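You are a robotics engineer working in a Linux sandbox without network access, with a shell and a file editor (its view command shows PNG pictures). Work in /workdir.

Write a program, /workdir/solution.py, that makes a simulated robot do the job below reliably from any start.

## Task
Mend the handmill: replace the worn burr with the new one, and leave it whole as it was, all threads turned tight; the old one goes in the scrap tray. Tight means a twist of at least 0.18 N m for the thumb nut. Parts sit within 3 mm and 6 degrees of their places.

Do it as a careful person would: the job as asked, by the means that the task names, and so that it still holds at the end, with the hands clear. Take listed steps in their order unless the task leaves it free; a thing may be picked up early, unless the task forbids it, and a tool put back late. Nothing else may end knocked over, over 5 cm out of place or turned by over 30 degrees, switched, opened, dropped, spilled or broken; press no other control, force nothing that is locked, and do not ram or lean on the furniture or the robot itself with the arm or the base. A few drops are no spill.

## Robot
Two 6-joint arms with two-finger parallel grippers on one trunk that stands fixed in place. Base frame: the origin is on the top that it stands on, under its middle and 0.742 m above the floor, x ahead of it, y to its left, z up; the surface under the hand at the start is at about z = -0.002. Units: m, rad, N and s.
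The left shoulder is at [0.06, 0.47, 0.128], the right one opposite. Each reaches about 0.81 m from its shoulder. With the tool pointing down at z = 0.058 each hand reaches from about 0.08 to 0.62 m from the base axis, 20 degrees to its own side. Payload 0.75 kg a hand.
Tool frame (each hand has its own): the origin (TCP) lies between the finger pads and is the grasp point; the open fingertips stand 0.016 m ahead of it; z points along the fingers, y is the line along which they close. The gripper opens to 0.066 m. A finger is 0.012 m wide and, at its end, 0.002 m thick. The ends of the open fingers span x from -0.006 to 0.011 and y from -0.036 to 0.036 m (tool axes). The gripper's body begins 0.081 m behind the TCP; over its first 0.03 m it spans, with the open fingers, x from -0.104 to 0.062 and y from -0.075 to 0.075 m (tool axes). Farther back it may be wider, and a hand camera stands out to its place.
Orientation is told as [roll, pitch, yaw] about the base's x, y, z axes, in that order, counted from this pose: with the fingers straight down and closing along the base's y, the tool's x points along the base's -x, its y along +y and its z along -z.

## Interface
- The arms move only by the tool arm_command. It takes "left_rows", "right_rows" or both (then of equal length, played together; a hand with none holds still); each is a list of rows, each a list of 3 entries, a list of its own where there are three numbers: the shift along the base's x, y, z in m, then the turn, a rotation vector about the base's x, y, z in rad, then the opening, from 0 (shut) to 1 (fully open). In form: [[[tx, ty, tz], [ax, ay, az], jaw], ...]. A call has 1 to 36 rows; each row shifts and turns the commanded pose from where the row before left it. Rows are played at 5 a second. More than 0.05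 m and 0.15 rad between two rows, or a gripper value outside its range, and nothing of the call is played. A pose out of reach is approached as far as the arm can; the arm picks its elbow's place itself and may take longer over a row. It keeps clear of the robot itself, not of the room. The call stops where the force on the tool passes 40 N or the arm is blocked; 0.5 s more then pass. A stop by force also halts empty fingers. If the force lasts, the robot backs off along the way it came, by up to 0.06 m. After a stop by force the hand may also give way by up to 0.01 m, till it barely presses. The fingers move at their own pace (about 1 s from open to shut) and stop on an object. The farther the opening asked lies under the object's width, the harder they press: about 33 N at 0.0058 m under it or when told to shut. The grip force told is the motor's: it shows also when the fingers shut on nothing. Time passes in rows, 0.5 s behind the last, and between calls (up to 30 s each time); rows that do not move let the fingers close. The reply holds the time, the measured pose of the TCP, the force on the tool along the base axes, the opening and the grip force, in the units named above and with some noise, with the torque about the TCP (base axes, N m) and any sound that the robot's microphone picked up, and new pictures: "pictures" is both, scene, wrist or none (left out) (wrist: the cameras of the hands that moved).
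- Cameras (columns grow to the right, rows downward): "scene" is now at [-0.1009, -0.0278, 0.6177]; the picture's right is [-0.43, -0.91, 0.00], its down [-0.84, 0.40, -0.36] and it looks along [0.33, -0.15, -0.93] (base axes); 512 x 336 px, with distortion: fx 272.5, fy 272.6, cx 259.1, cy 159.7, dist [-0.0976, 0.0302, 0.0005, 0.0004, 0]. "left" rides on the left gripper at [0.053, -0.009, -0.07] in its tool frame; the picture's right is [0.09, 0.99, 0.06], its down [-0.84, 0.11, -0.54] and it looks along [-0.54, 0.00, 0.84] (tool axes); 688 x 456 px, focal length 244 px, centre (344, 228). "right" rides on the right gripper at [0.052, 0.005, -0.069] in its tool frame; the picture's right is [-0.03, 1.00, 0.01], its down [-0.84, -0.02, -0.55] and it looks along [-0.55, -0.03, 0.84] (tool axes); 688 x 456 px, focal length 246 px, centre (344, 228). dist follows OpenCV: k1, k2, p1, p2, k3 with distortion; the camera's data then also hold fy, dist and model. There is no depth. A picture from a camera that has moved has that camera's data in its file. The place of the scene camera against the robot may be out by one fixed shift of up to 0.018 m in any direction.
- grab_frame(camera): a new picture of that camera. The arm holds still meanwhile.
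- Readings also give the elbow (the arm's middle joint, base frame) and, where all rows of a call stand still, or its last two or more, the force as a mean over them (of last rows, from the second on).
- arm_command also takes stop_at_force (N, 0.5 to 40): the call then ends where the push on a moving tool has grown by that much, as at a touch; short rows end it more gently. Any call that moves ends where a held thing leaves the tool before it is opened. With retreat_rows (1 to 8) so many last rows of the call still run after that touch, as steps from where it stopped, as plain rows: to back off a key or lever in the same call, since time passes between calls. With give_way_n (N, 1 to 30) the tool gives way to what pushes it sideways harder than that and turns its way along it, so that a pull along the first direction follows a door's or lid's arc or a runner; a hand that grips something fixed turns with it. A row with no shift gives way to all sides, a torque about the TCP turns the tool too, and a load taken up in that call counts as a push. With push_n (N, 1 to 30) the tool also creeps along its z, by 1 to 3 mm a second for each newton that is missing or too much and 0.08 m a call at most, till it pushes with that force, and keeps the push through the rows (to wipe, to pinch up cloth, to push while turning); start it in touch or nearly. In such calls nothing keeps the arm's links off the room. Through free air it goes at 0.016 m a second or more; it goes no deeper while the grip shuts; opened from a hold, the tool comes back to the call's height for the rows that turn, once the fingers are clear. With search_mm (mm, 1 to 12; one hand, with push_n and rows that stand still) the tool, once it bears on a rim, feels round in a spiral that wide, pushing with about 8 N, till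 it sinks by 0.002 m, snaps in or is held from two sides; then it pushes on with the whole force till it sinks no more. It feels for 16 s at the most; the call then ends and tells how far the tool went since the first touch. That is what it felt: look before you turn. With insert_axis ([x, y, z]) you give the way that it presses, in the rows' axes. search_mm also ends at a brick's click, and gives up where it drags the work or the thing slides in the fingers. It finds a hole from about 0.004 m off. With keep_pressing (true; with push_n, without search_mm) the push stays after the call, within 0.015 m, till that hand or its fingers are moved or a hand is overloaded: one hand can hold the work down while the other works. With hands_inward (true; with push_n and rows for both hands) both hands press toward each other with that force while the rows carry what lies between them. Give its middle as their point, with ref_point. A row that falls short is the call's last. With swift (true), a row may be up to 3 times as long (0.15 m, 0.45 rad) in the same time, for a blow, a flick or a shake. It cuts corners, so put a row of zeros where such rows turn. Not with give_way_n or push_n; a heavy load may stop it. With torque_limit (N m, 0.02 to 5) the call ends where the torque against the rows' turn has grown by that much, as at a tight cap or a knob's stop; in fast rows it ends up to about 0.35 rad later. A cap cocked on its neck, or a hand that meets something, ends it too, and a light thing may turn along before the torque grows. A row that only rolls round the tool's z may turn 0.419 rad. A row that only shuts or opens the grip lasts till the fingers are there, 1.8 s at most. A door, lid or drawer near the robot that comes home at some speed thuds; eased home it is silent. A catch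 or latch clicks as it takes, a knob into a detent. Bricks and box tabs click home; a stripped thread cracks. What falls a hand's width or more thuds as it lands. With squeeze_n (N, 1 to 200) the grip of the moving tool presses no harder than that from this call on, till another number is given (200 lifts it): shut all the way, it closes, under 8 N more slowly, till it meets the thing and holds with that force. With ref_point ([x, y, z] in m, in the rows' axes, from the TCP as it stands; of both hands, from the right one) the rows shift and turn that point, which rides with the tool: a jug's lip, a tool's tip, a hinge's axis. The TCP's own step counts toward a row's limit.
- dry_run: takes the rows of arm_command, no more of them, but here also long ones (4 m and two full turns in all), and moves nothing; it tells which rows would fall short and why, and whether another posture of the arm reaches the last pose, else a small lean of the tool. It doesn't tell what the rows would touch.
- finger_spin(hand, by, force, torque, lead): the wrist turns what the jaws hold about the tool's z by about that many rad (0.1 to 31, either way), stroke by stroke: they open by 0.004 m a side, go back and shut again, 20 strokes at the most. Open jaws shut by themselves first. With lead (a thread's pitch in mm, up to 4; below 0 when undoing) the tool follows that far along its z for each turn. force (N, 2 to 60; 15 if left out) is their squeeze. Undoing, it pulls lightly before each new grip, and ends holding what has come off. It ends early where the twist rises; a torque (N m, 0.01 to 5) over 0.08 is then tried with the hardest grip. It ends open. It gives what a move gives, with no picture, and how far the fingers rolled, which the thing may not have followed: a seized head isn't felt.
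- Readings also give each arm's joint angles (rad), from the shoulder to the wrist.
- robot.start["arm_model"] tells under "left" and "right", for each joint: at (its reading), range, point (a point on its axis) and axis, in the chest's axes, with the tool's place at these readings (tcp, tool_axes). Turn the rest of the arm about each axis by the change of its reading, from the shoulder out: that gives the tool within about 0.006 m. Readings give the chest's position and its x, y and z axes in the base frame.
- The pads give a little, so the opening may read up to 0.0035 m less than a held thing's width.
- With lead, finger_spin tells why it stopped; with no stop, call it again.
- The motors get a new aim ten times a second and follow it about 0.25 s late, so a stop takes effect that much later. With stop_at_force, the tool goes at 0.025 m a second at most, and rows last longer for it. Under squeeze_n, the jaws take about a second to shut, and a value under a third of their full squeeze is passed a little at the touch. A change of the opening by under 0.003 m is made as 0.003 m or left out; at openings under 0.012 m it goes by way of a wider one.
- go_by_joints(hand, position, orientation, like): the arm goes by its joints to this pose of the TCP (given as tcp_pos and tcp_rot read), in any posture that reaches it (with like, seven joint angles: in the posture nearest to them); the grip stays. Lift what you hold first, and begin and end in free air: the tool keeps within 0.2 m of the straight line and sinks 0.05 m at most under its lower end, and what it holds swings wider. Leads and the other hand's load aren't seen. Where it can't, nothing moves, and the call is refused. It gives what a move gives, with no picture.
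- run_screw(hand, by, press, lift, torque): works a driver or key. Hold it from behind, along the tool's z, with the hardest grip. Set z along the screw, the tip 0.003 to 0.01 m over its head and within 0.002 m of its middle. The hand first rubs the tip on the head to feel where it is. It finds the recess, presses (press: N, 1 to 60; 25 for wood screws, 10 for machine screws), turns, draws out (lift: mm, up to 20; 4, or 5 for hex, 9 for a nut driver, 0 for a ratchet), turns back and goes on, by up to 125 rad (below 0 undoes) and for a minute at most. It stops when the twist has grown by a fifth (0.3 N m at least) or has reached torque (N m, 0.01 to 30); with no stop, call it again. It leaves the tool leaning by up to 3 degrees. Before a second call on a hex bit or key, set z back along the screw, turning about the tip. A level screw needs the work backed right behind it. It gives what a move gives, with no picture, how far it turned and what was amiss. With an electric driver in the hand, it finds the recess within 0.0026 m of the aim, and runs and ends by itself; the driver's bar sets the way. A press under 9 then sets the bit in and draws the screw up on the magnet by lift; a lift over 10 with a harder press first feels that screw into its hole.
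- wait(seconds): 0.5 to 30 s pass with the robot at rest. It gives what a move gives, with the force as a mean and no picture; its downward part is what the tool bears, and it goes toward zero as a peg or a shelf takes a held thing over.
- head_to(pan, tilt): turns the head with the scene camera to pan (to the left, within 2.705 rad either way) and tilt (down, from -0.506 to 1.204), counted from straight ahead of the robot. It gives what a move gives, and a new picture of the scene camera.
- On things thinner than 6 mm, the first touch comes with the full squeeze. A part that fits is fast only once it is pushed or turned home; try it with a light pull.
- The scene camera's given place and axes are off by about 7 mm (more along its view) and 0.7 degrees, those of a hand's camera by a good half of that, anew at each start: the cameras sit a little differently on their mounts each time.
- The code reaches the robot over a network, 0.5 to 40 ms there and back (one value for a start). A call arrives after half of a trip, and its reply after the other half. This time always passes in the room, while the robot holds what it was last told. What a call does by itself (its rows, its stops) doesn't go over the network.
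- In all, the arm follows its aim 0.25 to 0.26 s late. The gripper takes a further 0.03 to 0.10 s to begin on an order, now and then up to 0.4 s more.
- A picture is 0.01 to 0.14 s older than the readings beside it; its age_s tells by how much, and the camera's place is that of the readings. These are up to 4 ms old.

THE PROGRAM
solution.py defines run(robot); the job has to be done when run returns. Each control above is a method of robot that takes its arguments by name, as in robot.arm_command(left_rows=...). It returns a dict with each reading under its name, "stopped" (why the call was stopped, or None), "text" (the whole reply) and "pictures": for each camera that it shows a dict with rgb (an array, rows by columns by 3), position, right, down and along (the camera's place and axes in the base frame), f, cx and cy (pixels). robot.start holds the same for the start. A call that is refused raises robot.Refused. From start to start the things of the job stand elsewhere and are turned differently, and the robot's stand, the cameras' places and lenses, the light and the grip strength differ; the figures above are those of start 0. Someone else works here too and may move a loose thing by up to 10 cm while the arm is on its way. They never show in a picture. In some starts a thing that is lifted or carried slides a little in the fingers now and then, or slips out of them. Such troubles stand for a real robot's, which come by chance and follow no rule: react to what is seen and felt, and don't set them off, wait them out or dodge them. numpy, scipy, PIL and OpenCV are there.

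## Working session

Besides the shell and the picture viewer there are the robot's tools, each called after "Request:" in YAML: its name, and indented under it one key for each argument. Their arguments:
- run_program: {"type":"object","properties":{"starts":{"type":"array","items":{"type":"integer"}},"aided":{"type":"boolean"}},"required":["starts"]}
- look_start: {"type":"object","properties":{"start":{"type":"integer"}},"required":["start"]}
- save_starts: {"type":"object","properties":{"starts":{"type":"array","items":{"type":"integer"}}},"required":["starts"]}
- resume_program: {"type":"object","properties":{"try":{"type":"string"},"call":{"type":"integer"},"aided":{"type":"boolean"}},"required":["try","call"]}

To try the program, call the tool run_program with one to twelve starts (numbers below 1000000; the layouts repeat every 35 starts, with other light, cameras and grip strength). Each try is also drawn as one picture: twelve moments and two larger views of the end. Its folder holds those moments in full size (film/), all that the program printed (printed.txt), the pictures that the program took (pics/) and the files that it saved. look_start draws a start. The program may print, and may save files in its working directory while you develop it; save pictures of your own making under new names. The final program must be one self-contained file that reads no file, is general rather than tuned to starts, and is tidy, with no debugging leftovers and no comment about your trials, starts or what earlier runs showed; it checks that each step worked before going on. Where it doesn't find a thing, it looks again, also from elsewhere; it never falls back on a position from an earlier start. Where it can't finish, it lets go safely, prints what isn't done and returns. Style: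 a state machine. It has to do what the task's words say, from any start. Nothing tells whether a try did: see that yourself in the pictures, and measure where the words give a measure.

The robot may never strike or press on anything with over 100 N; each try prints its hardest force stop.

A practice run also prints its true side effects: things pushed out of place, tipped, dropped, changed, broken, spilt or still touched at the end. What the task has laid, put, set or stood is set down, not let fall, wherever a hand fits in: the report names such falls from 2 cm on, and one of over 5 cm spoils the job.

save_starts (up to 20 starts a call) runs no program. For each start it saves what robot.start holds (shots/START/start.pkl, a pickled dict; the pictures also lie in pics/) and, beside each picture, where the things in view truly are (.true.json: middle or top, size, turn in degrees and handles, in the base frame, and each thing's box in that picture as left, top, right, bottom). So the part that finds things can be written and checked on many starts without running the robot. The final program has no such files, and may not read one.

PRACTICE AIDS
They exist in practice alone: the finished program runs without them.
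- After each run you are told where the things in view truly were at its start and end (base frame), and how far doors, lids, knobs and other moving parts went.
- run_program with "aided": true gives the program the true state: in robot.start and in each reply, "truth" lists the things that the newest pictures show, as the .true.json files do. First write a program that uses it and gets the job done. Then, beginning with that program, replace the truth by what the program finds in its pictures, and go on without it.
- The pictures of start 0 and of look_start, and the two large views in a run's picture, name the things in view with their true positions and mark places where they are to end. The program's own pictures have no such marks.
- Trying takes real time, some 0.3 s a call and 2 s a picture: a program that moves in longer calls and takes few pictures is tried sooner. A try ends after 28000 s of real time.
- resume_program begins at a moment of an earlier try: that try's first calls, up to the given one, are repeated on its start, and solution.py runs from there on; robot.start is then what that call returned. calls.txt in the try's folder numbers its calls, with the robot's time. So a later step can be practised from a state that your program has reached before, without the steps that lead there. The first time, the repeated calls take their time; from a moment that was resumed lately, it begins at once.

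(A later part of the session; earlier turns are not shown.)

```bash
cd /workdir; cat src/f_job.py
```

```text
# ---------------------------------------------------------------------------- the job

ASPECTS = ((0, 0.3, 0.25), (0.6, 0.25, 0.21), (-0.6, 0.25, 0.21), (0, 0.7, 0.2), (0, 0.05, 0.2))
TIGHT = 0.18
CRANK_LEAD = 0.03
PITCH = 1.15 * MM / (2 * np.pi)
NUDGES = MM * np.array([(0, 0), (0, 0), (1.8, 0), (-1.8, 0), (0, 1.8), (0, -1.8),
                        (2.5, 2.5), (-2.5, -2.5), (2.5, -2.5), (-2.5, 2.5)])


class Job:
    """The state machine. Each state does one step, checks it, and returns the next state."""

    def __init__(self, robot):
        self.bench = bench = Bench(robot)
        self.pilots = {side: Pilot(bench, arm) for side, arm in bench.arms.items()}
        upper = [bench.nut, bench.crank, bench.hopper, bench.runner]
        self.moves = ([(part, ON_TABLE) for part in upper] + [(bench.worn, IN_TRAY)]
                      + [(part, ON_MILL) for part in [bench.new] + upper[::-1]])
        self.part, self.goal = bench.new, None
        self.grip = None
        self.troubles = self.approaches = self.inspections = 0
        self.mended = False

    @property
    def pilot(self):
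        return self.pilots[self.part.side]

    @property
    def arm(self):
        return self.pilot.arm

    def run(self):
        state = self.survey
        while state:
            try:
                state = state()
            except Trouble as trouble:
                print(f"Trouble: {trouble}.")
                self.troubles += 1
                if isinstance(trouble, Slipped):
                    self.bench.note_lost(self.part)
                    self.arm.load = None
                elif isinstance(trouble, Hindered) and state in (self.approach, self.take):
                    self.pilot.shunned.append(self.at_grip())
                state = self.recover if self.troubles < len(NUDGES) - 1 else self.give_up

    # States

    def survey(self):
        """Finds the mill, the tray and the new burr, and measures both arms against the mill."""
        bench = self.bench
        view = bench.spot_mill()
        spotted = bench.calibration.mill
        bench.map_table(view, spotted)
        for side in ("left", "right"):
            self.take_turn()
            pilot, seen = self.pilots[side], 0
            for aspect in ASPECTS:
                pilot.face_mill(*aspect)
                seen += bench.first_look(pilot.arm)
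            if seen < 3:
                raise Trouble(f"the {side} camera does not make out the mill")
        bench.map_table(view, spotted)
        self.take_turn()
        bench.map_table(bench.scene(), bench.calibration.mill)
        self.locate()
        bench.table.seen &= ~bench.table.near(bench.new.pose, 0.04)
        return self.choose

    def choose(self):
        """Turns to the next move."""
        if not self.moves:
            return self.inspect
        self.part, self.goal = self.moves[0]
        self.troubles = self.approaches = 0
        self.take_turn(self.part.home)
        return self.seek if self.part is self.bench.crank and self.over_spindle() else self.approach

    def seek(self):
        """Looks for a part that may have moved: first on the mill, if it was there last."""
        bench, part, views = self.bench, self.part, []
        for aspect in ASPECTS[:3] if self.over_spindle(0.2) and (self.height() > 60 or self.troubles > 1) else ():
            self.take_turn(part.home)
            self.pilot.face_mill(*aspect)
            views.append(self.look())
            if bench.find_on_spindle(part, views[-1]):
                if part is bench.crank:
                    bench.runner.pose = turn(z=heading(part.pose))
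                return self.approach
        self.locate(bench.find_lodged(part, views) if views else NO_FIT)
        if part.place == LODGED and bench.crank.place == ON_MILL:
            later = self.moves[2:] if self.goal == ON_TABLE else [(bench.crank, ON_MILL), (part, ON_MILL)]
            self.moves = [(bench.crank, ON_TABLE), (part, ON_TABLE), *later]
            return self.choose
        return self.approach

    def approach(self):
        """Brings the open fingers over the part and sees that it is still there."""
        bench, part = self.bench, self.part
        self.approaches += 1
        if self.approaches > 14:
            return self.give_up
        self.choose_grip()
        self.arm.open(part.hold.opening)
        self.pilot.travel(self.at_grip(self.hover()))
        view = self.look()
        if not (bench.measure(part, view, 0.008) or part.place == ON_TABLE and bench.measure(part, view, 0.024)):
            if not part.landmark:
                bench.note_lost(part)
            raise Trouble(f"the {part.name} is not where it was")
        if part in (bench.nut, bench.new) and part.missed and part.place == ON_TABLE and not part.tipped:
            pose = bench.turned_over(part, view)
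            if pose is not None:
                part.pose, part.tipped = pose, np.pi
                return self.approach
        return self.take

    def take(self):
        """Closes the fingers on the part."""
        bench, arm, part = self.bench, self.arm, self.part
        arm.settle(self.at_grip(self.hover() - 0.012), 2 * MM, 4 * MM)
        arm.glide(self.at_grip(0.008))
        if not bench.measure(part, self.look()):
            raise Trouble(f"the {part.name} is not between the fingers")
        if part is bench.nut and part.place == ON_MILL:
            return {ON_MILL: self.screw_down, SLACK: self.slacken, ON_TABLE: self.unscrew}[self.goal]
        if part.hold.tips[2] < 0 and part.place != ON_MILL:
            arm.touch_down(self.at_grip(0.009))
        else:
            arm.settle(self.at_grip())
        self.squeeze()
        self.hold()
        return self.align if part is bench.crank and bench.nut.place == ON_MILL else self.lift

    def unscrew(self):
        """Undoes the nut stroke by stroke, until it follows a light pull."""
        bench, arm, nut = self.bench, self.arm, self.part
        angle = self.stroke(undoing=True)[1]
        for count in range(int(90 / angle)):
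            self.regrip_nut(look=count % 3 == 2)
            arm.screw(bench.calibration.mill, angle, angle * PITCH)
            nut.pose = shift(z=angle * PITCH) @ nut.pose
            low = arm.pose()
            arm.glide(shift(z=0.011) @ low, learn=False)
            if arm.pose()[2, 3] > low[2, 3] + 0.005:
                bench.note(nut, ON_MILL, arm.pose() @ inverse(self.grip))
                self.hold()
                return self.lift
            arm.glide(low, learn=False)
            arm.open(nut.hold.opening)
            arm.roll(angle)
        raise Trouble("the thumb nut does not come off")

    def lift(self):
        """Draws the part straight up, off the spindle if it is on it."""
        rise = 0.04
        if self.over_spindle():
            rise = (SPINDLE_TOP + 20 - self.height()) * self.bench.unit
        goal = shift(z=rise) @ self.arm.pose()
        self.arm.glide(goal, learn=False)
        if self.arm.pose()[2, 3] < goal[2, 3] - 0.008 - 0.15 * rise:
            self.arm.glide(self.arm.pose(), learn=False)
            raise Trouble(f"the {self.part.name} does not come up")
        self.arm.settle(goal, 6 * MM, 6 * MM)
        self.see_load()
        if self.part.astray or self.goal == ON_TABLE:
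            return self.park
        return self.scrap if self.goal == IN_TRAY else self.mount

    def park(self):
        """Sets the part down on a bare place of the table, more upright if it had tipped over."""
        view = self.bench.scene()
        view.blockers = self.bench.solids()
        self.set_down(self.pilot.plan_parking(self.part, TableMap(view, self.bench.level)))
        return self.release

    def scrap(self):
        """Sets the worn burr down in the middle of the tray."""
        middle = shift(*self.locate_tray()[:2, 3], self.bench.level + 0.004)
        tools = [middle @ way @ inverse(self.part.pose) for way in circle(24)]
        self.set_down(self.pilot.easiest(tools) @ self.part.pose)
        return self.release

    def mount(self):
        """Threads the part on the spindle and feels it down to its seat."""
        bench, arm, part = self.bench, self.arm, self.part
        way = self.pilot.seating(part, inverse(part.pose), bench.columns())[1]
        if part is bench.nut:
            way = turn(z=heading(self.stroke(undoing=False)[0] @ part.pose))
        if part is bench.crank:
            way = turn(z=wrap(heading(bench.runner.pose), np.pi / 2))

        def tool(height, nudge=(0, 0)):
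            return shift(*nudge) @ bench.on_spindle(height) @ way @ inverse(part.pose)

        self.pilot.travel(tool(SPINDLE_TOP + 20))
        for gate in part.gates:
            for nudge in NUDGES:
                arm.settle(tool(gate + 10), 1.5 * MM, 3 * MM)
                self.see_load()
                arm.settle(tool(gate + 4, nudge), 0.8 * MM, 3 * MM)
                if part is bench.nut:
                    arm.glide(tool(gate - 7, NUDGES[self.troubles]), 0.003, learn=False)
                    return self.start_thread
                arm.glide(tool(gate - 12, nudge), 0.003, learn=False)
                if self.height() > gate - 5:
                    arm.wiggle(tool(gate - 12, nudge))
                if self.height() < gate - 4.5:
                    break
                arm.glide(shift(z=0.008) @ arm.pose(), learn=False)
            else:
                raise Trouble(f"the {part.name} does not go on")
        if self.height() > part.seat + 1.5:
            arm.wiggle(tool(part.seat - 5))
        return self.align if part is bench.crank else self.release

    def align(self):
        """Turns the crank to point the way it did, less what the nut will drag it along."""
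        for _ in range(3):
            askew = heading(inverse(self.bench.calibration.mill) @ self.bench.pose(self.part)) - CRANK_LEAD
            if abs(askew) > 0.01:
                self.arm.screw(self.bench.calibration.mill, -askew, step=0.05)
        return self.release

    def start_thread(self):
        """Gives the nut its first turn, and pulls lightly to feel that the thread has taken."""
        arm, angle = self.arm, self.stroke(undoing=False)[1]
        arm.screw(self.bench.calibration.mill, -angle, -angle * PITCH, torque_limit=0.2)
        low, height = arm.pose(), self.height()
        arm.glide(shift(z=0.011) @ low, learn=False)
        if arm.pose()[2, 3] > low[2, 3] + 0.005:
            raise Trouble("the thumb nut has not caught its thread")
        arm.glide(low, learn=False)
        arm.open(self.part.hold.opening)
        self.bench.note(self.part, ON_MILL, self.bench.on_spindle(height))
        arm.roll(-angle)
        return self.screw_down

    def screw_down(self):
        """Runs the nut down stroke by stroke until it bears on the crank."""
        arm, nut = self.arm, self.part
        self.grip, angle = self.stroke(undoing=False)
        for count in range(int(90 / angle)):
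            self.regrip_nut(look=count % 3 == 0)
            start = arm.joints()[5]
            bears = arm.screw(self.bench.calibration.mill, -angle, -angle * PITCH, torque_limit=0.1)
            turned = start - arm.joints()[5]
            nut.pose = shift(z=-turned * PITCH) @ nut.pose
            arm.open(nut.hold.opening)
            arm.roll(-turned)
            if bears and self.height() < nut.seat + 3:
                return self.tighten
        raise Trouble("the thumb nut does not come to bear")

    def tighten(self):
        """Turns the nut on in small steps until its twist is well over what is asked."""
        def twist():
            self.arm.screw(self.bench.calibration.mill, -0.025)
            return self.arm.twist()

        friction = np.median([twist() for _ in range(7)])
        self.regrip_nut(look=True)
        twists, most = [0, 0], 0
        while most < 1.75 * TIGHT and len(twists) < 38:
            twists.append(twist() - friction)
            most = max(most, np.mean(twists[-3:]))
        if most < 1.35 * TIGHT:
            raise Trouble("the thumb nut is not tight yet")
        print(f"The thumb nut took a twist of {most:.2f} N m.")
        return self.release

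    def slacken(self):
        """Backs the nut off by a quarter turn, which frees the crank."""
        self.regrip_nut(look=False)
        self.arm.screw(self.bench.calibration.mill, np.pi / 2, np.pi / 2 * PITCH)
        self.goal = ON_MILL
        return self.release

    def release(self):
        """Lets go of the part and lifts the fingers over it."""
        arm, part = self.arm, self.part
        arm.glide(arm.pose(), learn=False)
        self.bench.note(part, LOST if part.astray else self.goal, self.bench.pose(part))
        if part.astray:
            self.back_off()
            return self.seek
        arm.open(part.hold.opening)
        arm.glide(shift(z=self.hover()) @ arm.pose())
        return self.check

    def check(self):
        """Sees that the part stays where it belongs."""
        bench, part = self.bench, self.part
        if not bench.measure(part, self.look(), 0.008):
            bench.note_lost(part)
            raise Trouble(f"the {part.name} did not stay where it was put")
        if part.place == ON_MILL and not self.seated(part):
            raise Trouble(f"the {part.name} is not on its seat")
        if part.place == IN_TRAY and apart(self.locate_tray(), part.pose) > 0.028:
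            raise Trouble(f"the {part.name} is not in the scrap tray")
        self.moves.pop(0)
        return self.choose

    def inspect(self):
        """Looks the whole mill over. If the crank has turned along with the nut, it is set right again."""
        nut, crank = self.bench.nut, self.bench.crank
        self.part = crank
        self.seek()
        self.inspections += 1
        self.mended = crank.place == ON_MILL and self.seated(crank)
        if self.mended and abs(heading(crank.pose)) < 0.05 or self.inspections == 3:
            return self.finish
        self.moves = [(nut, SLACK), (crank, ON_MILL), (nut, ON_MILL)]
        return self.choose

    def recover(self):
        """Gets the hand clear and takes the move up again."""
        if self.goal is None:
            return self.survey
        if self.arm.load:
            return self.lift
        self.back_off()
        if not self.moves:
            return self.inspect
        return self.seek if self.part.place == LOST else self.approach

    def give_up(self):
        """Sets down what the hand holds, and lets go."""
        self.goal = ON_TABLE
        with suppress(Trouble):
            if self.arm.load:
                self.lift()
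                self.park()
                self.release()
        with suppress(Trouble):
            if self.arm.load:
                self.arm.touch_down(self.arm.pose(), 0.3)
        with suppress(Trouble):
            self.back_off()
        return self.finish

    def finish(self):
        """Draws both hands back and tells how things stand."""
        for pilot in self.pilots.values():
            with suppress(Trouble):
                pilot.rest()
        for part, goal in self.moves:
            print(f"Not done: putting the {part.name} {goal}; it is {part.place}.")
        if not self.moves:
            print("The handmill is mended." if self.mended else "Not done: making the crank point the way it did.")

    # Steps that the states share

    def take_turn(self, side=None):
        """Gives the part to the hand on that side, and draws back any other."""
        self.part.side = side or self.part.side
        for pilot in self.pilots.values():
            if pilot.arm.side != side:
                pilot.rest()

    def choose_grip(self):
        """The usual grip if that will do; else any, of either hand, that can set the part down anew."""
        part = self.part
        if part is self.bench.nut and part.place == ON_MILL:
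            self.grip = self.stroke(undoing=self.goal != ON_MILL)[0]
            return
        choices = [] if part.tipped else [(part.home, part.holds[:1])]
        if part.place != ON_MILL:
            choices += [(side, part.holds[1:]) for side in sorted(self.pilots, key=lambda side: side != part.home)]
        best = Plan(np.inf, None, None, None)
        for side, holds in choices:
            if best.strain > 100:
                plans = [self.pilots[side].plan_grip(part, hold) for hold in holds]
                best = min(best, *plans, key=lambda plan: plan.strain)
        if best.grip is None:
            if part.place != ON_MILL:
                self.bench.note_lost(part)
            raise Trouble(f"there is no way to grip the {part.name}")
        self.grip, part.hold = best.grip, best.hold
        self.take_turn(best.side)

    def back_off(self):
        self.arm.open(self.part.hold.opening)
        with suppress(Trouble):
            self.arm.glide(self.arm.pose() @ shift(z=-0.03), learn=False)

    def look(self):
        """A view from the hand, set right by the mill unless the refitted hopper covers that."""
        bench = self.bench
        view = bench.hand_view(self.arm)
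        if self.over_spindle() and (bench.hopper.landmark or bench.hopper.place != ON_MILL):
            bench.sight_mill(self.arm, view, bench.calibration.mill)
        return view

    def guesses(self):
        """Places to look for the part: where it was, what has changed or resembles it, and round the mill."""
        bench, part = self.bench, self.part
        if self.goal:
            yield from [bench.middle(part)[:2]] * (not self.over_spindle(0.07))
            self.take_turn()
            view = bench.scene()
            view.blockers = bench.solids(part)
            yield from islice(TableMap(view, bench.level + 0.01).changes(bench.table), 3)
        for head in HEAD_POSES[:1] if self.goal else HEAD_POSES:
            self.take_turn()
            for fit in bench.candidates(part, bench.scene(head), (0.2, 0), (0.24, 0.42))[:2]:
                yield fit.pose[:2, 3]
        for way in circle(5):
            yield apply(bench.calibration.mill @ way, [0, 0.12, 0])[:2]
        yield from np.array([(0.1, 0.27), (0.28, 0.3), (0.1, -0.27), (0.33, -0.3)])

    def locate(self, best=NO_FIT):
        """Looks for the part on the table, with the hand that is nearer to each place, until it is sure."""
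        bench, part, guesses = self.bench, self.part, self.guesses()
        while best.quality < SURE + 0.1 and (guess := next(guesses, None)) is not None:
            self.take_turn(min(self.pilots, key=lambda side: norm(self.pilots[side].chain.points[0, :2] - guess)
                               - 0.1 * (side == part.home)))
            with suppress(Trouble):
                self.pilot.face_table(*guess)
                best = ranked([best, bench.find_on_table(part, bench.hand_view(self.arm), guess)])[0]
        if best.quality < SURE - 0.05:
            raise Trouble(f"the {part.name} is not to be seen")
        bench.note_found(part, best.pose)

    def locate_tray(self):
        """Looks at the tray from the hand: where it was last, else where the scene camera finds it."""
        bench = self.bench
        for head in (None, *HEAD_POSES):
            if bench.find_tray(bench.scene(head)) if head else bench.tray is not None:
                self.pilot.face_table(*bench.tray[:2, 3])
                if bench.find_tray(bench.hand_view(self.arm)):
                    return bench.tray
        raise Trouble("the scrap tray is not to be seen")

    def hover(self):
        """The rise from the grip that takes the fingertips well over the part."""
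        pose = self.bench.pose(self.part)
        tips = apply(pose @ self.grip, FINGERTIPS)
        return 0.02 + max(top - tips[2] for x, y, radius, top in self.bench.footprint(self.part, pose)
                          if norm(tips[:2] - [x, y]) < radius + 0.025)

    def at_grip(self, rise=0.0):
        """The tool's pose so far over its grip: straight over it, or drawn back if the part is astray."""
        pose = self.bench.pose(self.part)
        tool = pose @ self.grip
        if self.part.astray:
            return tool @ shift(z=-rise)
        return frame((upright(pose) @ self.grip)[:3, :3], tool[:3, 3] + [0, 0, rise])

    def height(self):
        """The height of the part's foot, in the mill's mm."""
        return (self.bench.pose(self.part)[2, 3] - self.bench.level) / self.bench.unit

    def over_spindle(self, within=0.025):
        return apart(self.bench.pose(self.part), self.bench.calibration.mill) < within

    def seated(self, part):
        bench = self.bench
        askew = wrap(heading(part.pose), 2 * np.pi / part.ways) if part in (bench.new, bench.crank) else 0
        clamped = part is bench.crank and bench.nut.place == ON_MILL
        off, droop = (3.6 * MM, 0.17) if part is bench.crank else (2.8 * MM, 0.07)
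        return abs(askew) < 0.085 and (clamped or norm(part.pose[:3, 3]) < off and lean(part.pose) < droop)

    def squeeze(self):
        self.arm.shut()
        slack = self.part.hold.width * self.bench.unit - self.arm.gap()
        if not -1.5 * MM < slack < 4.5 * MM or self.arm.gap() < 0.3 * MM:
            raise Trouble(f"the fingers missed the {self.part.name}")

    def hold(self):
        """Notes the part as held, in the middle between the pads."""
        part = self.part
        self.bench.note(part, IN_HAND, self.bench.pose(part))
        part.pose = shift(y=-(part.pose @ self.grip)[1, 3]) @ part.pose
        part.landmark, self.arm.load = False, part

    def see_load(self):
        """Measures how the part sits in the fingers. If it has slid far, its hold is no longer the usual one."""
        part, view = self.part, self.look()
        any(self.bench.measure(part, view, reach) for reach in (0.005, 0.015, 0.045))
        slide = offset(part.pose @ self.grip @ shift(*FINGERTIPS), shift(*FINGERTIPS))
        if abs(slide[1]) > 0.4 or norm(slide[3:]) > 9 * MM:
            part.hold, self.grip = replace(part.hold), inverse(part.pose)
            raise Trouble(f"the {part.name} has slid in the fingers")

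    def set_down(self, pose):
        """Lowers the part at a pose until what is under it holds the hand back."""
        arm, part = self.arm, self.part
        self.pilot.travel(shift(z=0.03) @ pose @ inverse(part.pose))
        self.see_load()
        arm.touch_down(shift(z=0.01) @ pose @ inverse(part.pose))

    def stroke(self, undoing):
        """The grip on the nut from which the wrist has the longest free turn, and that turn."""
        bench, pilot = self.bench, self.pilot
        seat, columns = bench.on_spindle(bench.nut.seat), bench.columns(bench.nut, bench.crank)
        angles = pilot.chain.bearing(seat[:3, 3]) - heading(seat) + span(2.8, 0.1)
        grips = [pilot.grip(bench.nut.hold, turn(z=angle)) for angle in angles]
        barred = [-1, *np.flatnonzero([pilot.strain(seat @ grip, columns) == np.inf for grip in grips]), len(grips)]
        first, last = max(zip(np.add(barred, 1), np.subtract(barred[1:], 1)), key=lambda run: run[1] - run[0])
        if last - first < 10:
            raise Trouble("there is no room to turn the thumb nut")
        return grips[first if undoing else last], angles[last] - angles[first]

    def regrip_nut(self, look):
        nut = self.part
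        if look:
            self.bench.measure(nut, self.look())
        nut.pose = shift(z=np.clip(nut.pose[2, 3], 0, (SPINDLE_TOP - nut.seat) * self.bench.unit))
        self.arm.settle(self.at_grip())
        self.squeeze()


def run(robot):
    Job(robot).run()
```

```bash
cd /workdir; cat src/e_bench.py
```

```text
# ---------------------------------------------------------------------------- the bench

Column = namedtuple("Column", "x y radius top")
POLE = Column(0, 0, 0.026, 0.7)
SHOULDERS = np.array([[0.06, 0.47], [0.06, -0.47]])
HEAD_POSES = ((0.0, 1.12), (-0.6, 1.15), (0.6, 1.15))
SURE = 0.5


class Bench:
    """What is known of the things on the table, and the looks that keep it up to date."""

    def __init__(self, robot):
        self.link, self.calibration = Link(robot), Calibration()
        self.arms = {side: Arm(self.link, side, self.calibration) for side in ("left", "right")}
        self.parts = make_parts()
        self.nut, self.crank, self.hopper, self.runner, self.worn, self.new = self.parts
        self.table = self.tray = None
        self.bystanders = []
        self.scene_error = frame()

    @property
    def unit(self):
        return self.calibration.unit

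    @property
    def level(self):
        return self.calibration.mill[2, 3]

    def on_spindle(self, height):
        return self.calibration.mill @ shift(z=height * self.unit)

    def holder(self, part):
        if part.place == ON_MILL:
            return self.on_spindle(part.seat)
        return self.arms[part.side].pose() if part.place == IN_HAND else frame()

    def pose(self, part):
        return self.holder(part) @ part.pose

    def middle(self, part, pose=None):
        x, _, top = part.bulk[-1]
        return apply(self.pose(part) if pose is None else pose, np.array([x, 0, top]) * self.unit / 2)

    def note(self, part, place, pose):
        part.place = place
        part.pose = inverse(self.holder(part)) @ pose

    def note_lost(self, part):
        part.missed += (self.middle(part),)
        self.note(part, LOST, self.pose(part))

    def note_found(self, part, pose):
        lodged = self.middle(part, pose)[2] > self.level + 0.06
        part.tipped = lean(pose) if lodged else min(part.rests, key=lambda rest: abs(rest - lean(pose)))
        if part is self.hopper and not part.tipped:
            pose = pose @ turn(z=heading(self.pose(part)) - heading(pose))
        self.note(part, LODGED if lodged else ON_TABLE, pose)

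    def body(self, part):
        return Body(part.pieces, self.unit)

    def mill_body(self, parts=()):
        return Body(MILL_BASE + [(piece, at + [0, 0, part.seat]) for part in parts for piece, at in part.pieces],
                    self.unit)

    def others(self, *parts):
        return [part for part in self.parts if part.place != LOST and part not in parts]

    def solids(self, *without, mill=True):
        """All that may block a camera's sight, as (body, pose) pairs."""
        return ([(self.body(part), self.pose(part)) for part in self.others(*without)]
                + [(fingers(arm.gap()), arm.pose()) for arm in self.arms.values()]
                + [(self.mill_body(), self.calibration.mill)] * mill)

    def resting(self, part, axes):
        """The pose in which a part, turned like that, lies on a floor with its middle over the origin."""
        points = apply(axes, self.body(part).edges(np.zeros(3))[0])
        low, high = points.min(0), points.max(0)
        return shift(*-(low + high)[:2] / 2, -low[2]) @ axes if lean(axes) > 0.01 else frame()

    def footprint(self, part, pose):
        """A part as upright columns."""
        slope = np.sin(lean(pose))
        return [Column(*middle[:2], radius, middle[2] + slope * radius)
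                for x, radius, top in np.array(part.bulk) * self.unit
                for middle in apply(pose, [(x, 0, top), (x, 0, top / 2), (x, 0, 0)][:3 if lean(pose) > 0.2 else 1])]

    def columns(self, *without):
        """All that a hand has to keep clear of, but for the robot's pole."""
        def column(pose, x, y, radius, top):
            x, y, top = apply(pose, np.array([x, y, top]) * self.unit)
            return Column(x, y, radius * self.unit, top)

        mill = self.calibration.mill
        found = [Column(0, 0, 0.058, 0.07),
                 column(mill, 0, 0, 4, SPINDLE_TOP), column(mill, 0, 0, 58, 65), column(mill, 0, 0, 72, 9)]
        for x, y in SHOULDERS:
            found += [Column(x, y, 0.07, 0.2), Column(x, y, 0.12, 0.08)]
        for x, y in product((1, -1), repeat=2):
            found += [column(mill, 40 * x, 40 * y, 25, 64), column(mill, 55 * x, 48 * y, 26, 9)]
        for part in self.others(*without):
            if part is self.hopper and self.nut.place == LODGED:
                found += [column(self.pose(part), x, y, 1.5, top) for x, y, top in ring(44, HOPPER_TOP)[:, :3]]
            elif part.place != IN_HAND:
                found += self.footprint(part, self.pose(part))
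        if self.tray is not None:
            found += [Column(*apply(self.tray, [0.029 * i, 0.024 * j, 0])[:2], 0.002, self.level + 0.022)
                      for i, j in product(range(-2, 3), repeat=2) if 2 in (abs(i), abs(j))]
        return np.array(found + self.bystanders)

    # The scene camera

    def scene(self, head=HEAD_POSES[0]):
        picture = self.link.call("head_to", pan=head[0], tilt=head[1])["pictures"]["scene"]
        return View(picture, self.scene_error @ camera_pose(picture))

    def spot_mill(self):
        """Finds the mill roughly, and returns the view that shows it."""
        for head in HEAD_POSES:
            view = self.scene(head)
            fit = view.search(self.mill_body(self.others()), np.array([0.22, 0, 0]), (0.2, 0.36), 1)[0]
            if fit.quality > 0.38:
                self.calibration.start_at(upright(fit.pose))
                return view
        raise Trouble("the mill is not to be seen")

    def map_table(self, view, spotted):
        """Sets the scene camera right by the mill, and notes the tray and what else stands there."""
        body, mill = self.mill_body(self.others()), self.calibration.mill
        rough = shift(*spotted[:3, 3]) @ turn(z=heading(mill))
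        sight, aside = (rough - view.pose)[:3, 3], span(0.006, 0.002)
        poses = np.concatenate([variations(shift(*sight * share) @ rough, view.pose, 0, 0, 0, aside, aside, 0)
                                for share in span(0.12, 0.01)])
        seen = view.fit(body, rough, rough, [0.015] * 3 + [0.03] * 3, poses).pose
        error = shift(*(mill - seen)[:3, 3])
        self.scene_error, view.pose, view.blockers = error @ self.scene_error, error @ view.pose, self.solids()
        self.table = table = TableMap(view, self.level + 0.01)
        strange = table.seen & ~table.bare & ~table.near(mill, 0.115)
        if self.find_tray(view):
            strange &= ~table.near(self.tray, 0.09)
        depths = table.depth(table.without_specks(strange, 41 * self.unit))
        self.bystanders = []
        for (x, y, _), depth in zip(table.points[::4, ::4].reshape(-1, 3), depths[::4, ::4].flat):
            if depth:
                flat = x < 0.06 or norm(SHOULDERS - [x, y], axis=1).min() < 0.19
                top = 0.012 if flat else min(0.15 + 1.4 * depth, 0.29)
                self.bystanders.append(Column(x, y, 0.004, self.level + top))

    def find_tray(self, view):
        view.blockers = self.solids()
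        pose = TableMap(view, self.level + 0.018).tray()
        if pose is not None:
            self.tray = pose
        return pose is not None

    def candidates(self, part, view, middle, half, rests=(0,)):
        """Fits of a part that may lie anywhere in a field on the table, the likeliest first."""
        view.blockers = self.solids(part)
        middle = np.array([*middle, self.level])
        fits = [fit._replace(quality=fit.quality - self.doubt(part, view, fit.pose)) for rest in rests
                for fit in view.search(self.body(part), middle, half, part.ways, self.resting(part, turn(x=rest)))
                if fit is not NO_FIT]
        return ranked(fit for fit in fits if fit.quality > 0.2)

    def doubt(self, part, view, pose):
        """How much speaks against a fit: other things there, the colour of the other burr, a look that
        was in vain, or edges that match by chance, as those of the mill do and any on the flat."""
        middle, flat = self.middle(part, pose), abs(pose[2, 2])
        mill = Column(*self.calibration.mill[:2, 3], 0.065, 0)
        taken = ([POLE, mill, *(column._replace(radius=0.012) for column in self.bystanders if column.top > 0.1)]
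                 + [column._replace(radius=column.radius + 0.004)
                    for other in self.others(part) for column in self.footprint(other, self.pose(other))])
        red, green, _ = np.median(view.colours(apply(pose, ring(19, 12)[:, :3] * self.unit)), axis=0)
        return (sum(norm(middle[:2] - [x, y]) < radius for x, y, radius, _ in taken)
                + (part.pieces is BURR and (red > 1.35 * green) != (part is self.worn))
                + 0.1 * sum(norm(middle - place) < 0.025 for place in part.missed[1:])
                + 0.1 * flat + 0.15 * (1 - flat) * (norm(middle[:2] - mill[:2]) < 0.1))

    def turned_over(self, part, view):
        """The pose of a nut or new burr that was thought upright but lies on its head, else None."""
        pose, nudges = self.pose(part), span(0.0075, 0.00125)
        other = pose @ shift(z=part.bulk[0][2] * self.unit) @ turn(x=np.pi)
        if part is self.new:
            return None if self.toothed(view, pose) else other
        fits = [view.fit(self.body(part), near, near, [0.02] * 3 + [0.005] * 3,
                         variations(near, near, 0, 0, 0, nudges, nudges, nudges)) for near in (pose, other)]
        return fits[1].pose if fits[1].quality > fits[0].quality - 0.16 else None

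    def toothed(self, view, pose):
        """Whether ridges run outward on the upper face of a burr."""
        rows = np.vstack([ring(radius, 12.4) for radius in (16, 18, 20, 22)]) * self.unit
        pixels, ahead = (view.project(apply(pose, rows[:, :3] + step * rows[:, 3:])) for step in (0, 1))
        trust = view.match(pixels, (ahead - pixels) / norm(ahead - pixels, axis=1)[:, None], 3)[1]
        return np.mean(trust > 0.4) > 0.15

    # The cameras on the hands

    def hand_view(self, arm):
        picture = self.link.picture(arm.side)
        if arm.camera is None:
            arm.place_camera(picture)
        if arm.camera is None:
            raise Trouble(f"the {arm.side} camera does not show its fingers")
        return View(picture, arm.pose() @ arm.camera)

    def sight_mill(self, arm, view, near):
        """Corrects the arm's readings, if the view shows the mill near that pose."""
        landmarks = [part for part in self.parts if part.landmark]
        view.blockers = self.solids(*landmarks, mill=False)
        poses = variations(near, view.pose, 0, 0, 0, *[span(0.005, 0.00125)] * 3)
        fit = view.fit(self.mill_body(landmarks), near, shift(*arm.pose()[:3, 3]), [0.015] * 3 + [0.003] * 3, poses)
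        if fit.quality > SURE:
            self.calibration.add(arm, inverse(fit.pose) @ view.pose, fit.weight)
            view.pose = arm.pose() @ arm.camera
        return fit.quality > SURE

    def first_look(self, arm):
        """Seeks the whole mill widely: first its hopper, then the rest about that."""
        view = self.hand_view(arm)
        view.blockers = self.solids(*self.parts, mill=False)
        near, aside = self.pose(self.hopper), span(0.045, 0.002)
        hopper = view.fit(self.body(self.hopper), near, near, [0.04] * 3 + [0.03] * 3,
                          variations(near, view.pose, 0, 0, 0, aside, aside, span(0.045, 0.005)), tries=5)
        if hopper.pose is None:
            return False
        rim, tilts = upright(hopper.pose @ shift(z=HOPPER_TOP * self.unit)), span(0.12, 0.015)
        fits = []
        for quarter in range(4):
            near = rim @ turn(z=quarter * np.pi / 2) @ shift(z=-(self.hopper.seat + HOPPER_TOP) * self.unit)
            fits.append(view.fit(self.mill_body(self.others()), near, rim, [0.1] * 3 + [0.01] * 3,
                                 variations(near, rim, tilts, tilts, span(0.18, 0.03), 0, 0, 0)))
        seen = ranked(fits)[0].pose
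        if not self.calibration.sightings:
            quarters = round(heading(inverse(self.calibration.mill) @ seen) / (np.pi / 2))
            self.calibration.start_at(self.calibration.mill @ turn(z=quarters * np.pi / 2))
        return abs(heading(inverse(self.calibration.mill) @ seen)) < 0.5 and self.sight_mill(arm, view, seen)

    def find_on_spindle(self, part, view):
        """Seeks a part on or just over its seat, turned any way. True if it is there."""
        view.blockers = self.solids(part)
        body, seat = self.body(part), self.on_spindle(part.seat)
        poses = ranked(view.best(body, seat @ turn(z=yaw) @ turn(y=droop), 0, 0, span(0.2, 0.02), 0, 0, span(0.013, MM))
                       for yaw in span(np.pi / part.ways + 0.2, 0.4) for droop in (0, 0.05, 0.1))
        fit = ranked(view.refine(body, pose, pose, seat, [0.03, 0.03, 0.1, 0.0003, 0.0003, 0.003])
                     for pose, _, _ in poses[:4])[0]
        there = fit.quality > SURE and fit.pose[2, 3] > seat[2, 3] - 0.007
        if there:
            part.tipped = 0
            self.note(part, ON_MILL, fit.pose)
        return there

    def find_lodged(self, part, views):
        """The best fit in several views of a part that has fallen on the mill and slants toward the spindle
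        or away."""
        body, nudges, places, fits = self.body(part), span(0.005, 0.0025), [], [NO_FIT]
        for view in views:
            view.blockers = self.solids(part)
        for (radius, height, most), way in product(part.nooks, circle(24)):
            middle = self.on_spindle(height) @ way @ shift(x=radius * self.unit)
            for slant in span(most, 0.3):
                near = middle @ turn(y=slant) @ shift(*-self.middle(part, frame()))
                poses = variations(near, middle, 0, 0, 0, nudges, nudges, nudges)
                scores = sum(view.scores(body, near, poses) for view in views)
                places.append(Fit(poses[scores.argmax()], scores.max(), None))
        for pose, _, _ in ranked(places)[:12]:
            each = ranked(view.refine(body, pose, pose, pose, [0.06] * 3 + [0.002] * 3, (3, 2, 2, 1.5))
                          for view in views)
            fits.append(each[0]._replace(quality=np.mean([fit.quality for fit in each]) + 0.15))
        return ranked(fits)[0]

    def find_on_table(self, part, view, middle):
        """The best fit of a part that rests in any way near a place on the table."""
        best = NO_FIT
        for half, rests in (0.12, part.rests[:1]), (0, part.rests[1:]), (0.06, part.rests[1:]):
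            if best.quality < 0.68:
                best = ranked([best, *self.candidates(part, view, middle, (half, half), rests)])[0]
        return best

    def measure(self, part, view, reach=0.005):
        """Brings a part's pose up to date. True if the view shows it within that reach."""
        view.blockers = self.solids(part)
        near, shifts = self.pose(part), span(reach, max(0.00125, reach / 12))
< truncated lines 284-316 >
... 0.025]])
    return np.vstack([paired, paired * [1, -1, 1, 1], [0.058, 0, -0.085, 0.028], [-0.078, 0, -0.118, 0.028],
                      [0, 0, -0.14, 0.045], [0, 0, -0.2, 0.045]])


def clearances(tool, balls, columns):
    """How far each ball that rides on the tool is from the nearest of some upright columns."""
    middles = apply(tool, balls[:, :3])[:, None]
    x, y, radius, top = np.array(columns).T
    aside, above = np.hypot(middles[..., 0] - x, middles[..., 1] - y) - radius, middles[..., 2] - top
    distance = np.where(np.minimum(aside, above) > 0, np.hypot(aside, above), np.maximum(aside, above))
    return distance.min(1) - balls[:, 3]


def vantage(target, tilt, distance):
    """The tool pose from which the camera, facing along the target's x, sees it below the fingers."""
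    seen_at = np.array([0.052, 0, -0.07]) + distance * np.array([-0.4, 0, 0.92])
    return target @ turn(y=-tilt) @ frame(DOWN) @ shift(*-seen_at)


class Pilot:
    """Chooses poses that suit an arm, and takes it there clear of everything."""

    def __init__(self, bench, arm):
        self.bench, self.arm, self.chain = bench, arm, arm.chain
        self.shunned = []

    def strain(self, tool, columns, lift=0.04, gap=Arm.FULL_GAP):
        """How awkward a tool pose is from which the arm must also rise; infinite if impossible."""
        balls = hand_balls(gap)
        tips = balls[:, 2] > 0
        heights = apply(tool, balls[:, :3])[:, 2] - balls[:, 3] - self.bench.level
        room = np.min([clearances(tool, balls, columns), clearances(tool, balls, [POLE]) - 0.018,
                       np.where(balls[:, 2] > -0.05, np.inf, heights)], axis=0)
        q = self.arm.posture(tool) if np.all(room > -0.006 * tips) else None
        if not self.chain.allows(q, 0.03) or self.arm.posture(shift(z=lift) @ tool, q) is None:
            return np.inf
        folded = 0.16 - norm((apply(tool, [0, 0, -0.2]) - self.chain.points[0])[:2])
        failed = [12 * np.exp(-norm(offset(tool, other) / np.repeat([0.4, 0.06], 3)) ** 2) for other in self.shunned]
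        return norm([q[3] / 0.7, q[5] / 2.5, *np.maximum(0.03 - room, 0) / 0.012, max(folded, 0) / 0.025,
                     max(0.2 - self.chain.slack(q), 0) / 0.05, min(room.min(), 0) / MM, *failed]) ** 2

    def easiest(self, *choices):
        """The easiest tool pose of several lists, of which the earlier are preferred."""
        columns = self.bench.columns()
        strain, tool = min(((self.strain(tool, columns, 0.02) + 3 * rank, tool)
                            for rank, tools in enumerate(choices) for tool in tools), key=lambda pair: pair[0])
        if strain == np.inf:
            raise Trouble(f"the {self.arm.side} hand has no room there")
        return tool

    def face_mill(self, swing, tilt, distance):
        """Goes to look at the mill, from about that far round as seen from the shoulder."""
        middle = shift(*self.bench.on_spindle(140)[:3, 3])
        bearing = self.chain.bearing(middle[:3, 3])
        self.travel(self.easiest(*([vantage(middle @ turn(z=bearing + swing + side * aside), tilt + more, distance)
                                    for side in (1, -1) for more in (0, aside / 2)] for aside in (0, 0.3, 0.6, 0.9))))

    def face_table(self, x, y):
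        """Goes to look down at a place on the table, past what the hand holds."""
        target = shift(x, y, self.bench.level + 0.01)
        beyond, distances = (0.07, (0.25, 0.32)) if self.arm.load else (0.0, (0.2, 0.25, 0.32))
        self.travel(self.easiest(*([vantage(target @ way @ shift(x=beyond), 0.1, distance) for way in circle(12)]
                                   for distance in distances)))

    def grip(self, hold, side, tilt=None):
        """The tool's pose, in a part's frame, to grip it from one side."""
        line, tips = (shift(*np.array(place) * self.bench.unit) for place in ((hold.x, 0, 0), hold.tips))
        tilt = hold.tilts[0] if tilt is None else tilt
        return line @ side @ tips @ turn(y=-tilt) @ frame(DOWN) @ shift(*[0, 0, hold.beyond * MM] - FINGERTIPS)

    def seating(self, part, grip, columns):
        """The strain of putting the part on the mill with a grip, and the best way round for it."""
        seat, lift = self.bench.on_spindle(part.seat), (SPINDLE_TOP + 25 - part.seat) * self.bench.unit
        ways = circle(part.ways)
        strains = [self.strain(seat @ way @ grip, columns, lift, part.holds[0].opening)
                   + 5 * (index > 0 and part is not self.bench.new) for index, way in enumerate(ways)]
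        return min(strains), ways[np.argmin(strains)]

    def righting(self, part, grip):
        """How a grip lets a stray part be laid down: on its next rest toward upright, or so nearly
        that it settles there. Failing that as it lay, but handy for a better grip, which is told too."""
        side = turn(z=np.arctan2(-grip[0, 1], grip[1, 1]))
        forward, _, up = (inverse(side) @ grip)[:3, 2]
        tilt, way, goal = np.arctan2(forward, -up), np.sign(forward), np.pi / 2 * (abs(part.tipped) > 2)
        if not part.tipped and abs(tilt) < 1.2:
            return Righting(50 * (abs(tilt) - 0.6) ** 2 * (self.arm.side != part.home), frame(), [])
        for short in 0, 0.1, 0.2, 0.3:
            rest = self.bench.resting(part, turn(y=way * (goal + short)) @ inverse(side))
            body = hand_balls()[hand_balls()[:, 2] < -0.05]
            if abs(tilt) < goal + short + 0.95 and np.all(apply(rest @ grip, body[:, :3])[:, 2] > body[:, 3] + 0.006):
                return Righting(30 * short, rest, [self.grip(part.holds[1], side, way * (goal - 0.7))] if goal else [])
        lying = abs(part.tipped) or part.rests[1]
        return Righting(100, self.bench.resting(part, turn(y=way * lying) @ inverse(side)),
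                        [self.grip(part.holds[1], side, way * (lying - 0.7))])

    def plan_grip(self, part, hold):
        """The grip of a kind that is easiest, both where the part is and where it goes next."""
        columns, pose, gap = self.bench.columns(part), self.bench.pose(part), hold.opening
        pose, usual = pose if part.tipped else upright(pose), hold is part.holds[0]
        lift = (SPINDLE_TOP + 25 - part.seat) * self.bench.unit if part.place == ON_MILL else 0.04
        floor = apply(pose, self.bench.body(part).edges(np.zeros(3))[0])[:, 2].min()
        least, best = np.inf, None
        for side, tilt in product(hold.sides, hold.tilts):
            tool = pose @ self.grip(hold, side, tilt)
            askew = abs(tool[2, 1]) * gap / 2
            tips = apply(tool, FINGERTIPS)[2] - askew - 0.005 * abs(tool[2, 0])
            sunk = 0 if usual else max(floor + MM - tips, 0)
            tool = shift(z=sunk) @ tool
            grip = inverse(pose) @ tool
            strain = norm([askew / 0.0025, sunk / 0.003, (part.place == LODGED) * norm(tool[:2, 2]) / 0.07]) ** 2
            strain += self.strain(tool, columns, lift, gap) if strain < min(least, 25) else np.inf
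            if strain < least and usual:
                strain += 2 * self.seating(part, grip, columns)[0]
            elif strain < least:
                strain += self.righting(part, grip).strain + self.strain(tool @ shift(z=-0.05), columns, 0.08, gap) / 2
            if strain < least:
                least, best = strain, grip
        return Plan(least, self.arm.side, hold, best)

    def plan_parking(self, part, table):
        """A pose on the bare table for the part in the hand that leaves room for the larger ones to come."""
        bench, grip = self.bench, inverse(part.pose)
        points, depths = table.points[::2, ::2], table.depth(table.bare)[::2, ::2]
        depths = np.minimum(depths, points[..., 0] + 0.025)
        for later in bench.hopper, bench.runner, bench.crank:
            if later.place == ON_MILL and later.home == part.side and bench.worn.place == ON_MILL:
                pose = self.best_place(later, frame(), self.grip(later.hold, frame()), [], points, depths)
                for x, y, radius, _ in bench.footprint(later, pose):
                    depths = np.minimum(depths, norm(points[..., :2] - [x, y], axis=2) - radius)
        _, rest, next_grips = self.righting(part, grip)
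        if part is bench.crank and part.astray and part.side == part.home and lean(rest) < 0.5:
            usual = [self.grip(part.holds[0], side) for side in circle(2)]
            next_grips = [grip for grip in usual if self.seating(part, grip, bench.columns())[0] < np.inf]
        return self.best_place(part, rest, grip, next_grips, points, depths)

    def remoteness(self, part, places):
        """How ill each place suits a part: far from the hands that need it, or in the way of the burrs."""
        bench, mill = self.bench, self.bench.calibration.mill
        shoulders = [bench.arms[side].chain.points[0, :2] for side in {self.arm.side, part.home}]
        reach = 0.42 if self.arm.side == part.home else 0.58
        costs = ((norm(places - (mill[:2, 3] + np.mean(shoulders, axis=0)) / 2, axis=2) / 0.2) ** 2
                 + sum((np.maximum(norm(places - shoulder, axis=2) - reach, 0) / 0.025) ** 2 for shoulder in shoulders)
                 + (np.maximum(0.12 - places[..., 0], 0) / 0.06) ** 2)
        if self.arm.side == part.home == bench.new.home:
            for pose in mill, bench.pose(bench.new), frame(), mill if bench.tray is None else bench.tray:
                costs += (np.maximum(0.19 - norm(places - pose[:2, 3], axis=2), 0) / 0.025) ** 2
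        return np.where(abs(places[..., 1]) > 0.37, np.inf, costs)

    def stretch(self, point, columns):
        """The strain of reaching out to a point on the table."""
        place = shift(*point + [0, 0, 0.02]) @ turn(z=self.chain.bearing(point))
        return min(self.strain(place @ turn(y=-tilt) @ frame(DOWN), columns, 0.1) for tilt in (0.35, 0.7))

    def best_place(self, part, rest, grip, next_grips, points, depths):
        """The pose for a part that best suits its grip and one of the next, on a grid of points each
        so far from all else."""
        def misfit(margin):
            return np.where(margin < 0.01, np.inf, np.maximum((0.032 - margin) / 0.008, (margin - 0.032) / 0.04) ** 2)

        bench, places = self.bench, points[..., :2]
        columns, costs, owner = bench.columns(), self.remoteness(part, places), Pilot(bench, bench.arms[part.home])
        hopes = costs + misfit(np.minimum(depths - bench.footprint(part, frame())[0].radius, 0.032))
        best, least = None, 80
        for index in zip(*np.unravel_index(np.argsort(hopes, axis=None), hopes.shape)):
            if hopes[index] > least - 0.5:
                break
            if owner.arm is not self.arm:
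                costs[index] += owner.stretch(points[index], columns)
            for way in circle(18):
                pose = shift(*points[index]) @ way @ rest
                margin = min(depths[abs(places[:, 0, 0] - x).argmin(), abs(places[0, :, 1] - y).argmin()] - radius
                             for x, y, radius, _ in bench.footprint(part, pose))
                cost = costs[index] + misfit(margin)
                if cost < least:
                    cost += self.strain(pose @ grip, columns, 0.1, part.hold.opening)
                if cost < least and next_grips:
                    cost += min(30, *(self.strain(pose @ one, columns, 0.1, part.hold.opening) for one in next_grips))
                if cost < least:
                    best, least = pose, cost
        if best is None:
            raise Trouble(f"there is no room to set the {part.name} down")
        return best

    def sweep(self, start, end, balls):
        """An eased path between two postures that swings out round the robot's pole."""
        whole = np.array([self.chain.forward(q)[1] @ (end - start) for q in np.linspace(start, end, 5)])
        count = int(max(norm(whole[:, 3:], axis=1).max() / 0.02, norm(whole[:, :3], axis=1).max() / 0.075)) + 3
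        path = start + np.sin(np.linspace(0, np.pi / 2, count))[:, None] ** 2 * (end - start)

        def room(q):
            return clearances(self.chain.forward(q)[0], balls, [POLE]).min()

        least = min(0.045, room(start), room(end)) - MM
        for q in path:
            while room(q) < least:
                q[0] -= 0.005
        return path

    def balls(self):
        part = self.arm.load
        if part is None:
            return hand_balls(self.arm.gap())
        points = apply(part.pose, self.bench.body(part).edges(np.array([0.1, 0, -1]))[0][::7])
        return np.vstack([hand_balls(self.arm.gap()), np.c_[points, np.zeros(len(points))]])

    def raised(self, tool, q, height):
        """A pose and posture brought up toward a height: straight, or about the shoulder of a stretched arm."""
        choices = [shift(z=height - tool[2, 3]) @ tool]
        shoulder = shift(*self.chain.points[1]) @ turn(z=self.chain.bearing(tool[:3, 3]))
        if apart(tool, shoulder) > 0.48:
            choices.append(shoulder @ turn(y=-0.03) @ inverse(shoulder) @ tool)
        for pose in choices if height > tool[2, 3] else ():
            posture = self.arm.posture(pose, q)
            if posture is not None:
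                return pose, posture
        return tool, q

    def travel(self, goal):
        """Goes up as far as needed, across, and down to the goal."""
        arm, columns, balls = self.arm, self.bench.columns(), self.balls()
        start = arm.pose()
        ends, postures = [start, goal], [arm.joints(), arm.posture(goal)]
        if postures[1] is None:
            raise Hindered(f"the {arm.side} arm cannot reach there")
        best, most = None, 0.002
        for height in np.arange(min(start[2, 3], goal[2, 3]), 0.4, 0.015):
            ends, postures = zip(*[self.raised(end, q, height) for end, q in zip(ends, postures)])
            path = self.sweep(*postures, balls)
            errors = np.linspace(*[arm.calibration.error(arm.stance(q)) for q in postures], len(path))
            room = min(clearances(moved(self.chain.forward(q)[0], error), balls, columns).min()
                       for q, error in zip(path, errors))
            if room > most + MM:
                best, most = (*ends, path), room
            if room > 0.025:
                break
        if best is None:
            raise Hindered(f"the {arm.side} arm finds no clear way")
        first, last, path = best
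        if first is not start:
            arm.glide(first, 0.015)
        arm.drive(path)
        if last is not goal:
            cramped = norm(goal[:2, 3] - self.chain.points[0, :2]) < 0.18
            arm.glide(goal, 0.005 if cramped else 0.015)

    def rest(self):
        """Draws the hand up beside its shoulder, out of the other's way and the camera's."""
        x, y, _ = self.chain.points[0]
        goal = shift(x, y, 0.35) @ turn(z=-0.5 * np.sign(y)) @ shift(x=0.19) @ frame(DOWN)
        if norm(offset(goal, self.arm.pose())[3:]) > 0.04:
            self.travel(goal)
```

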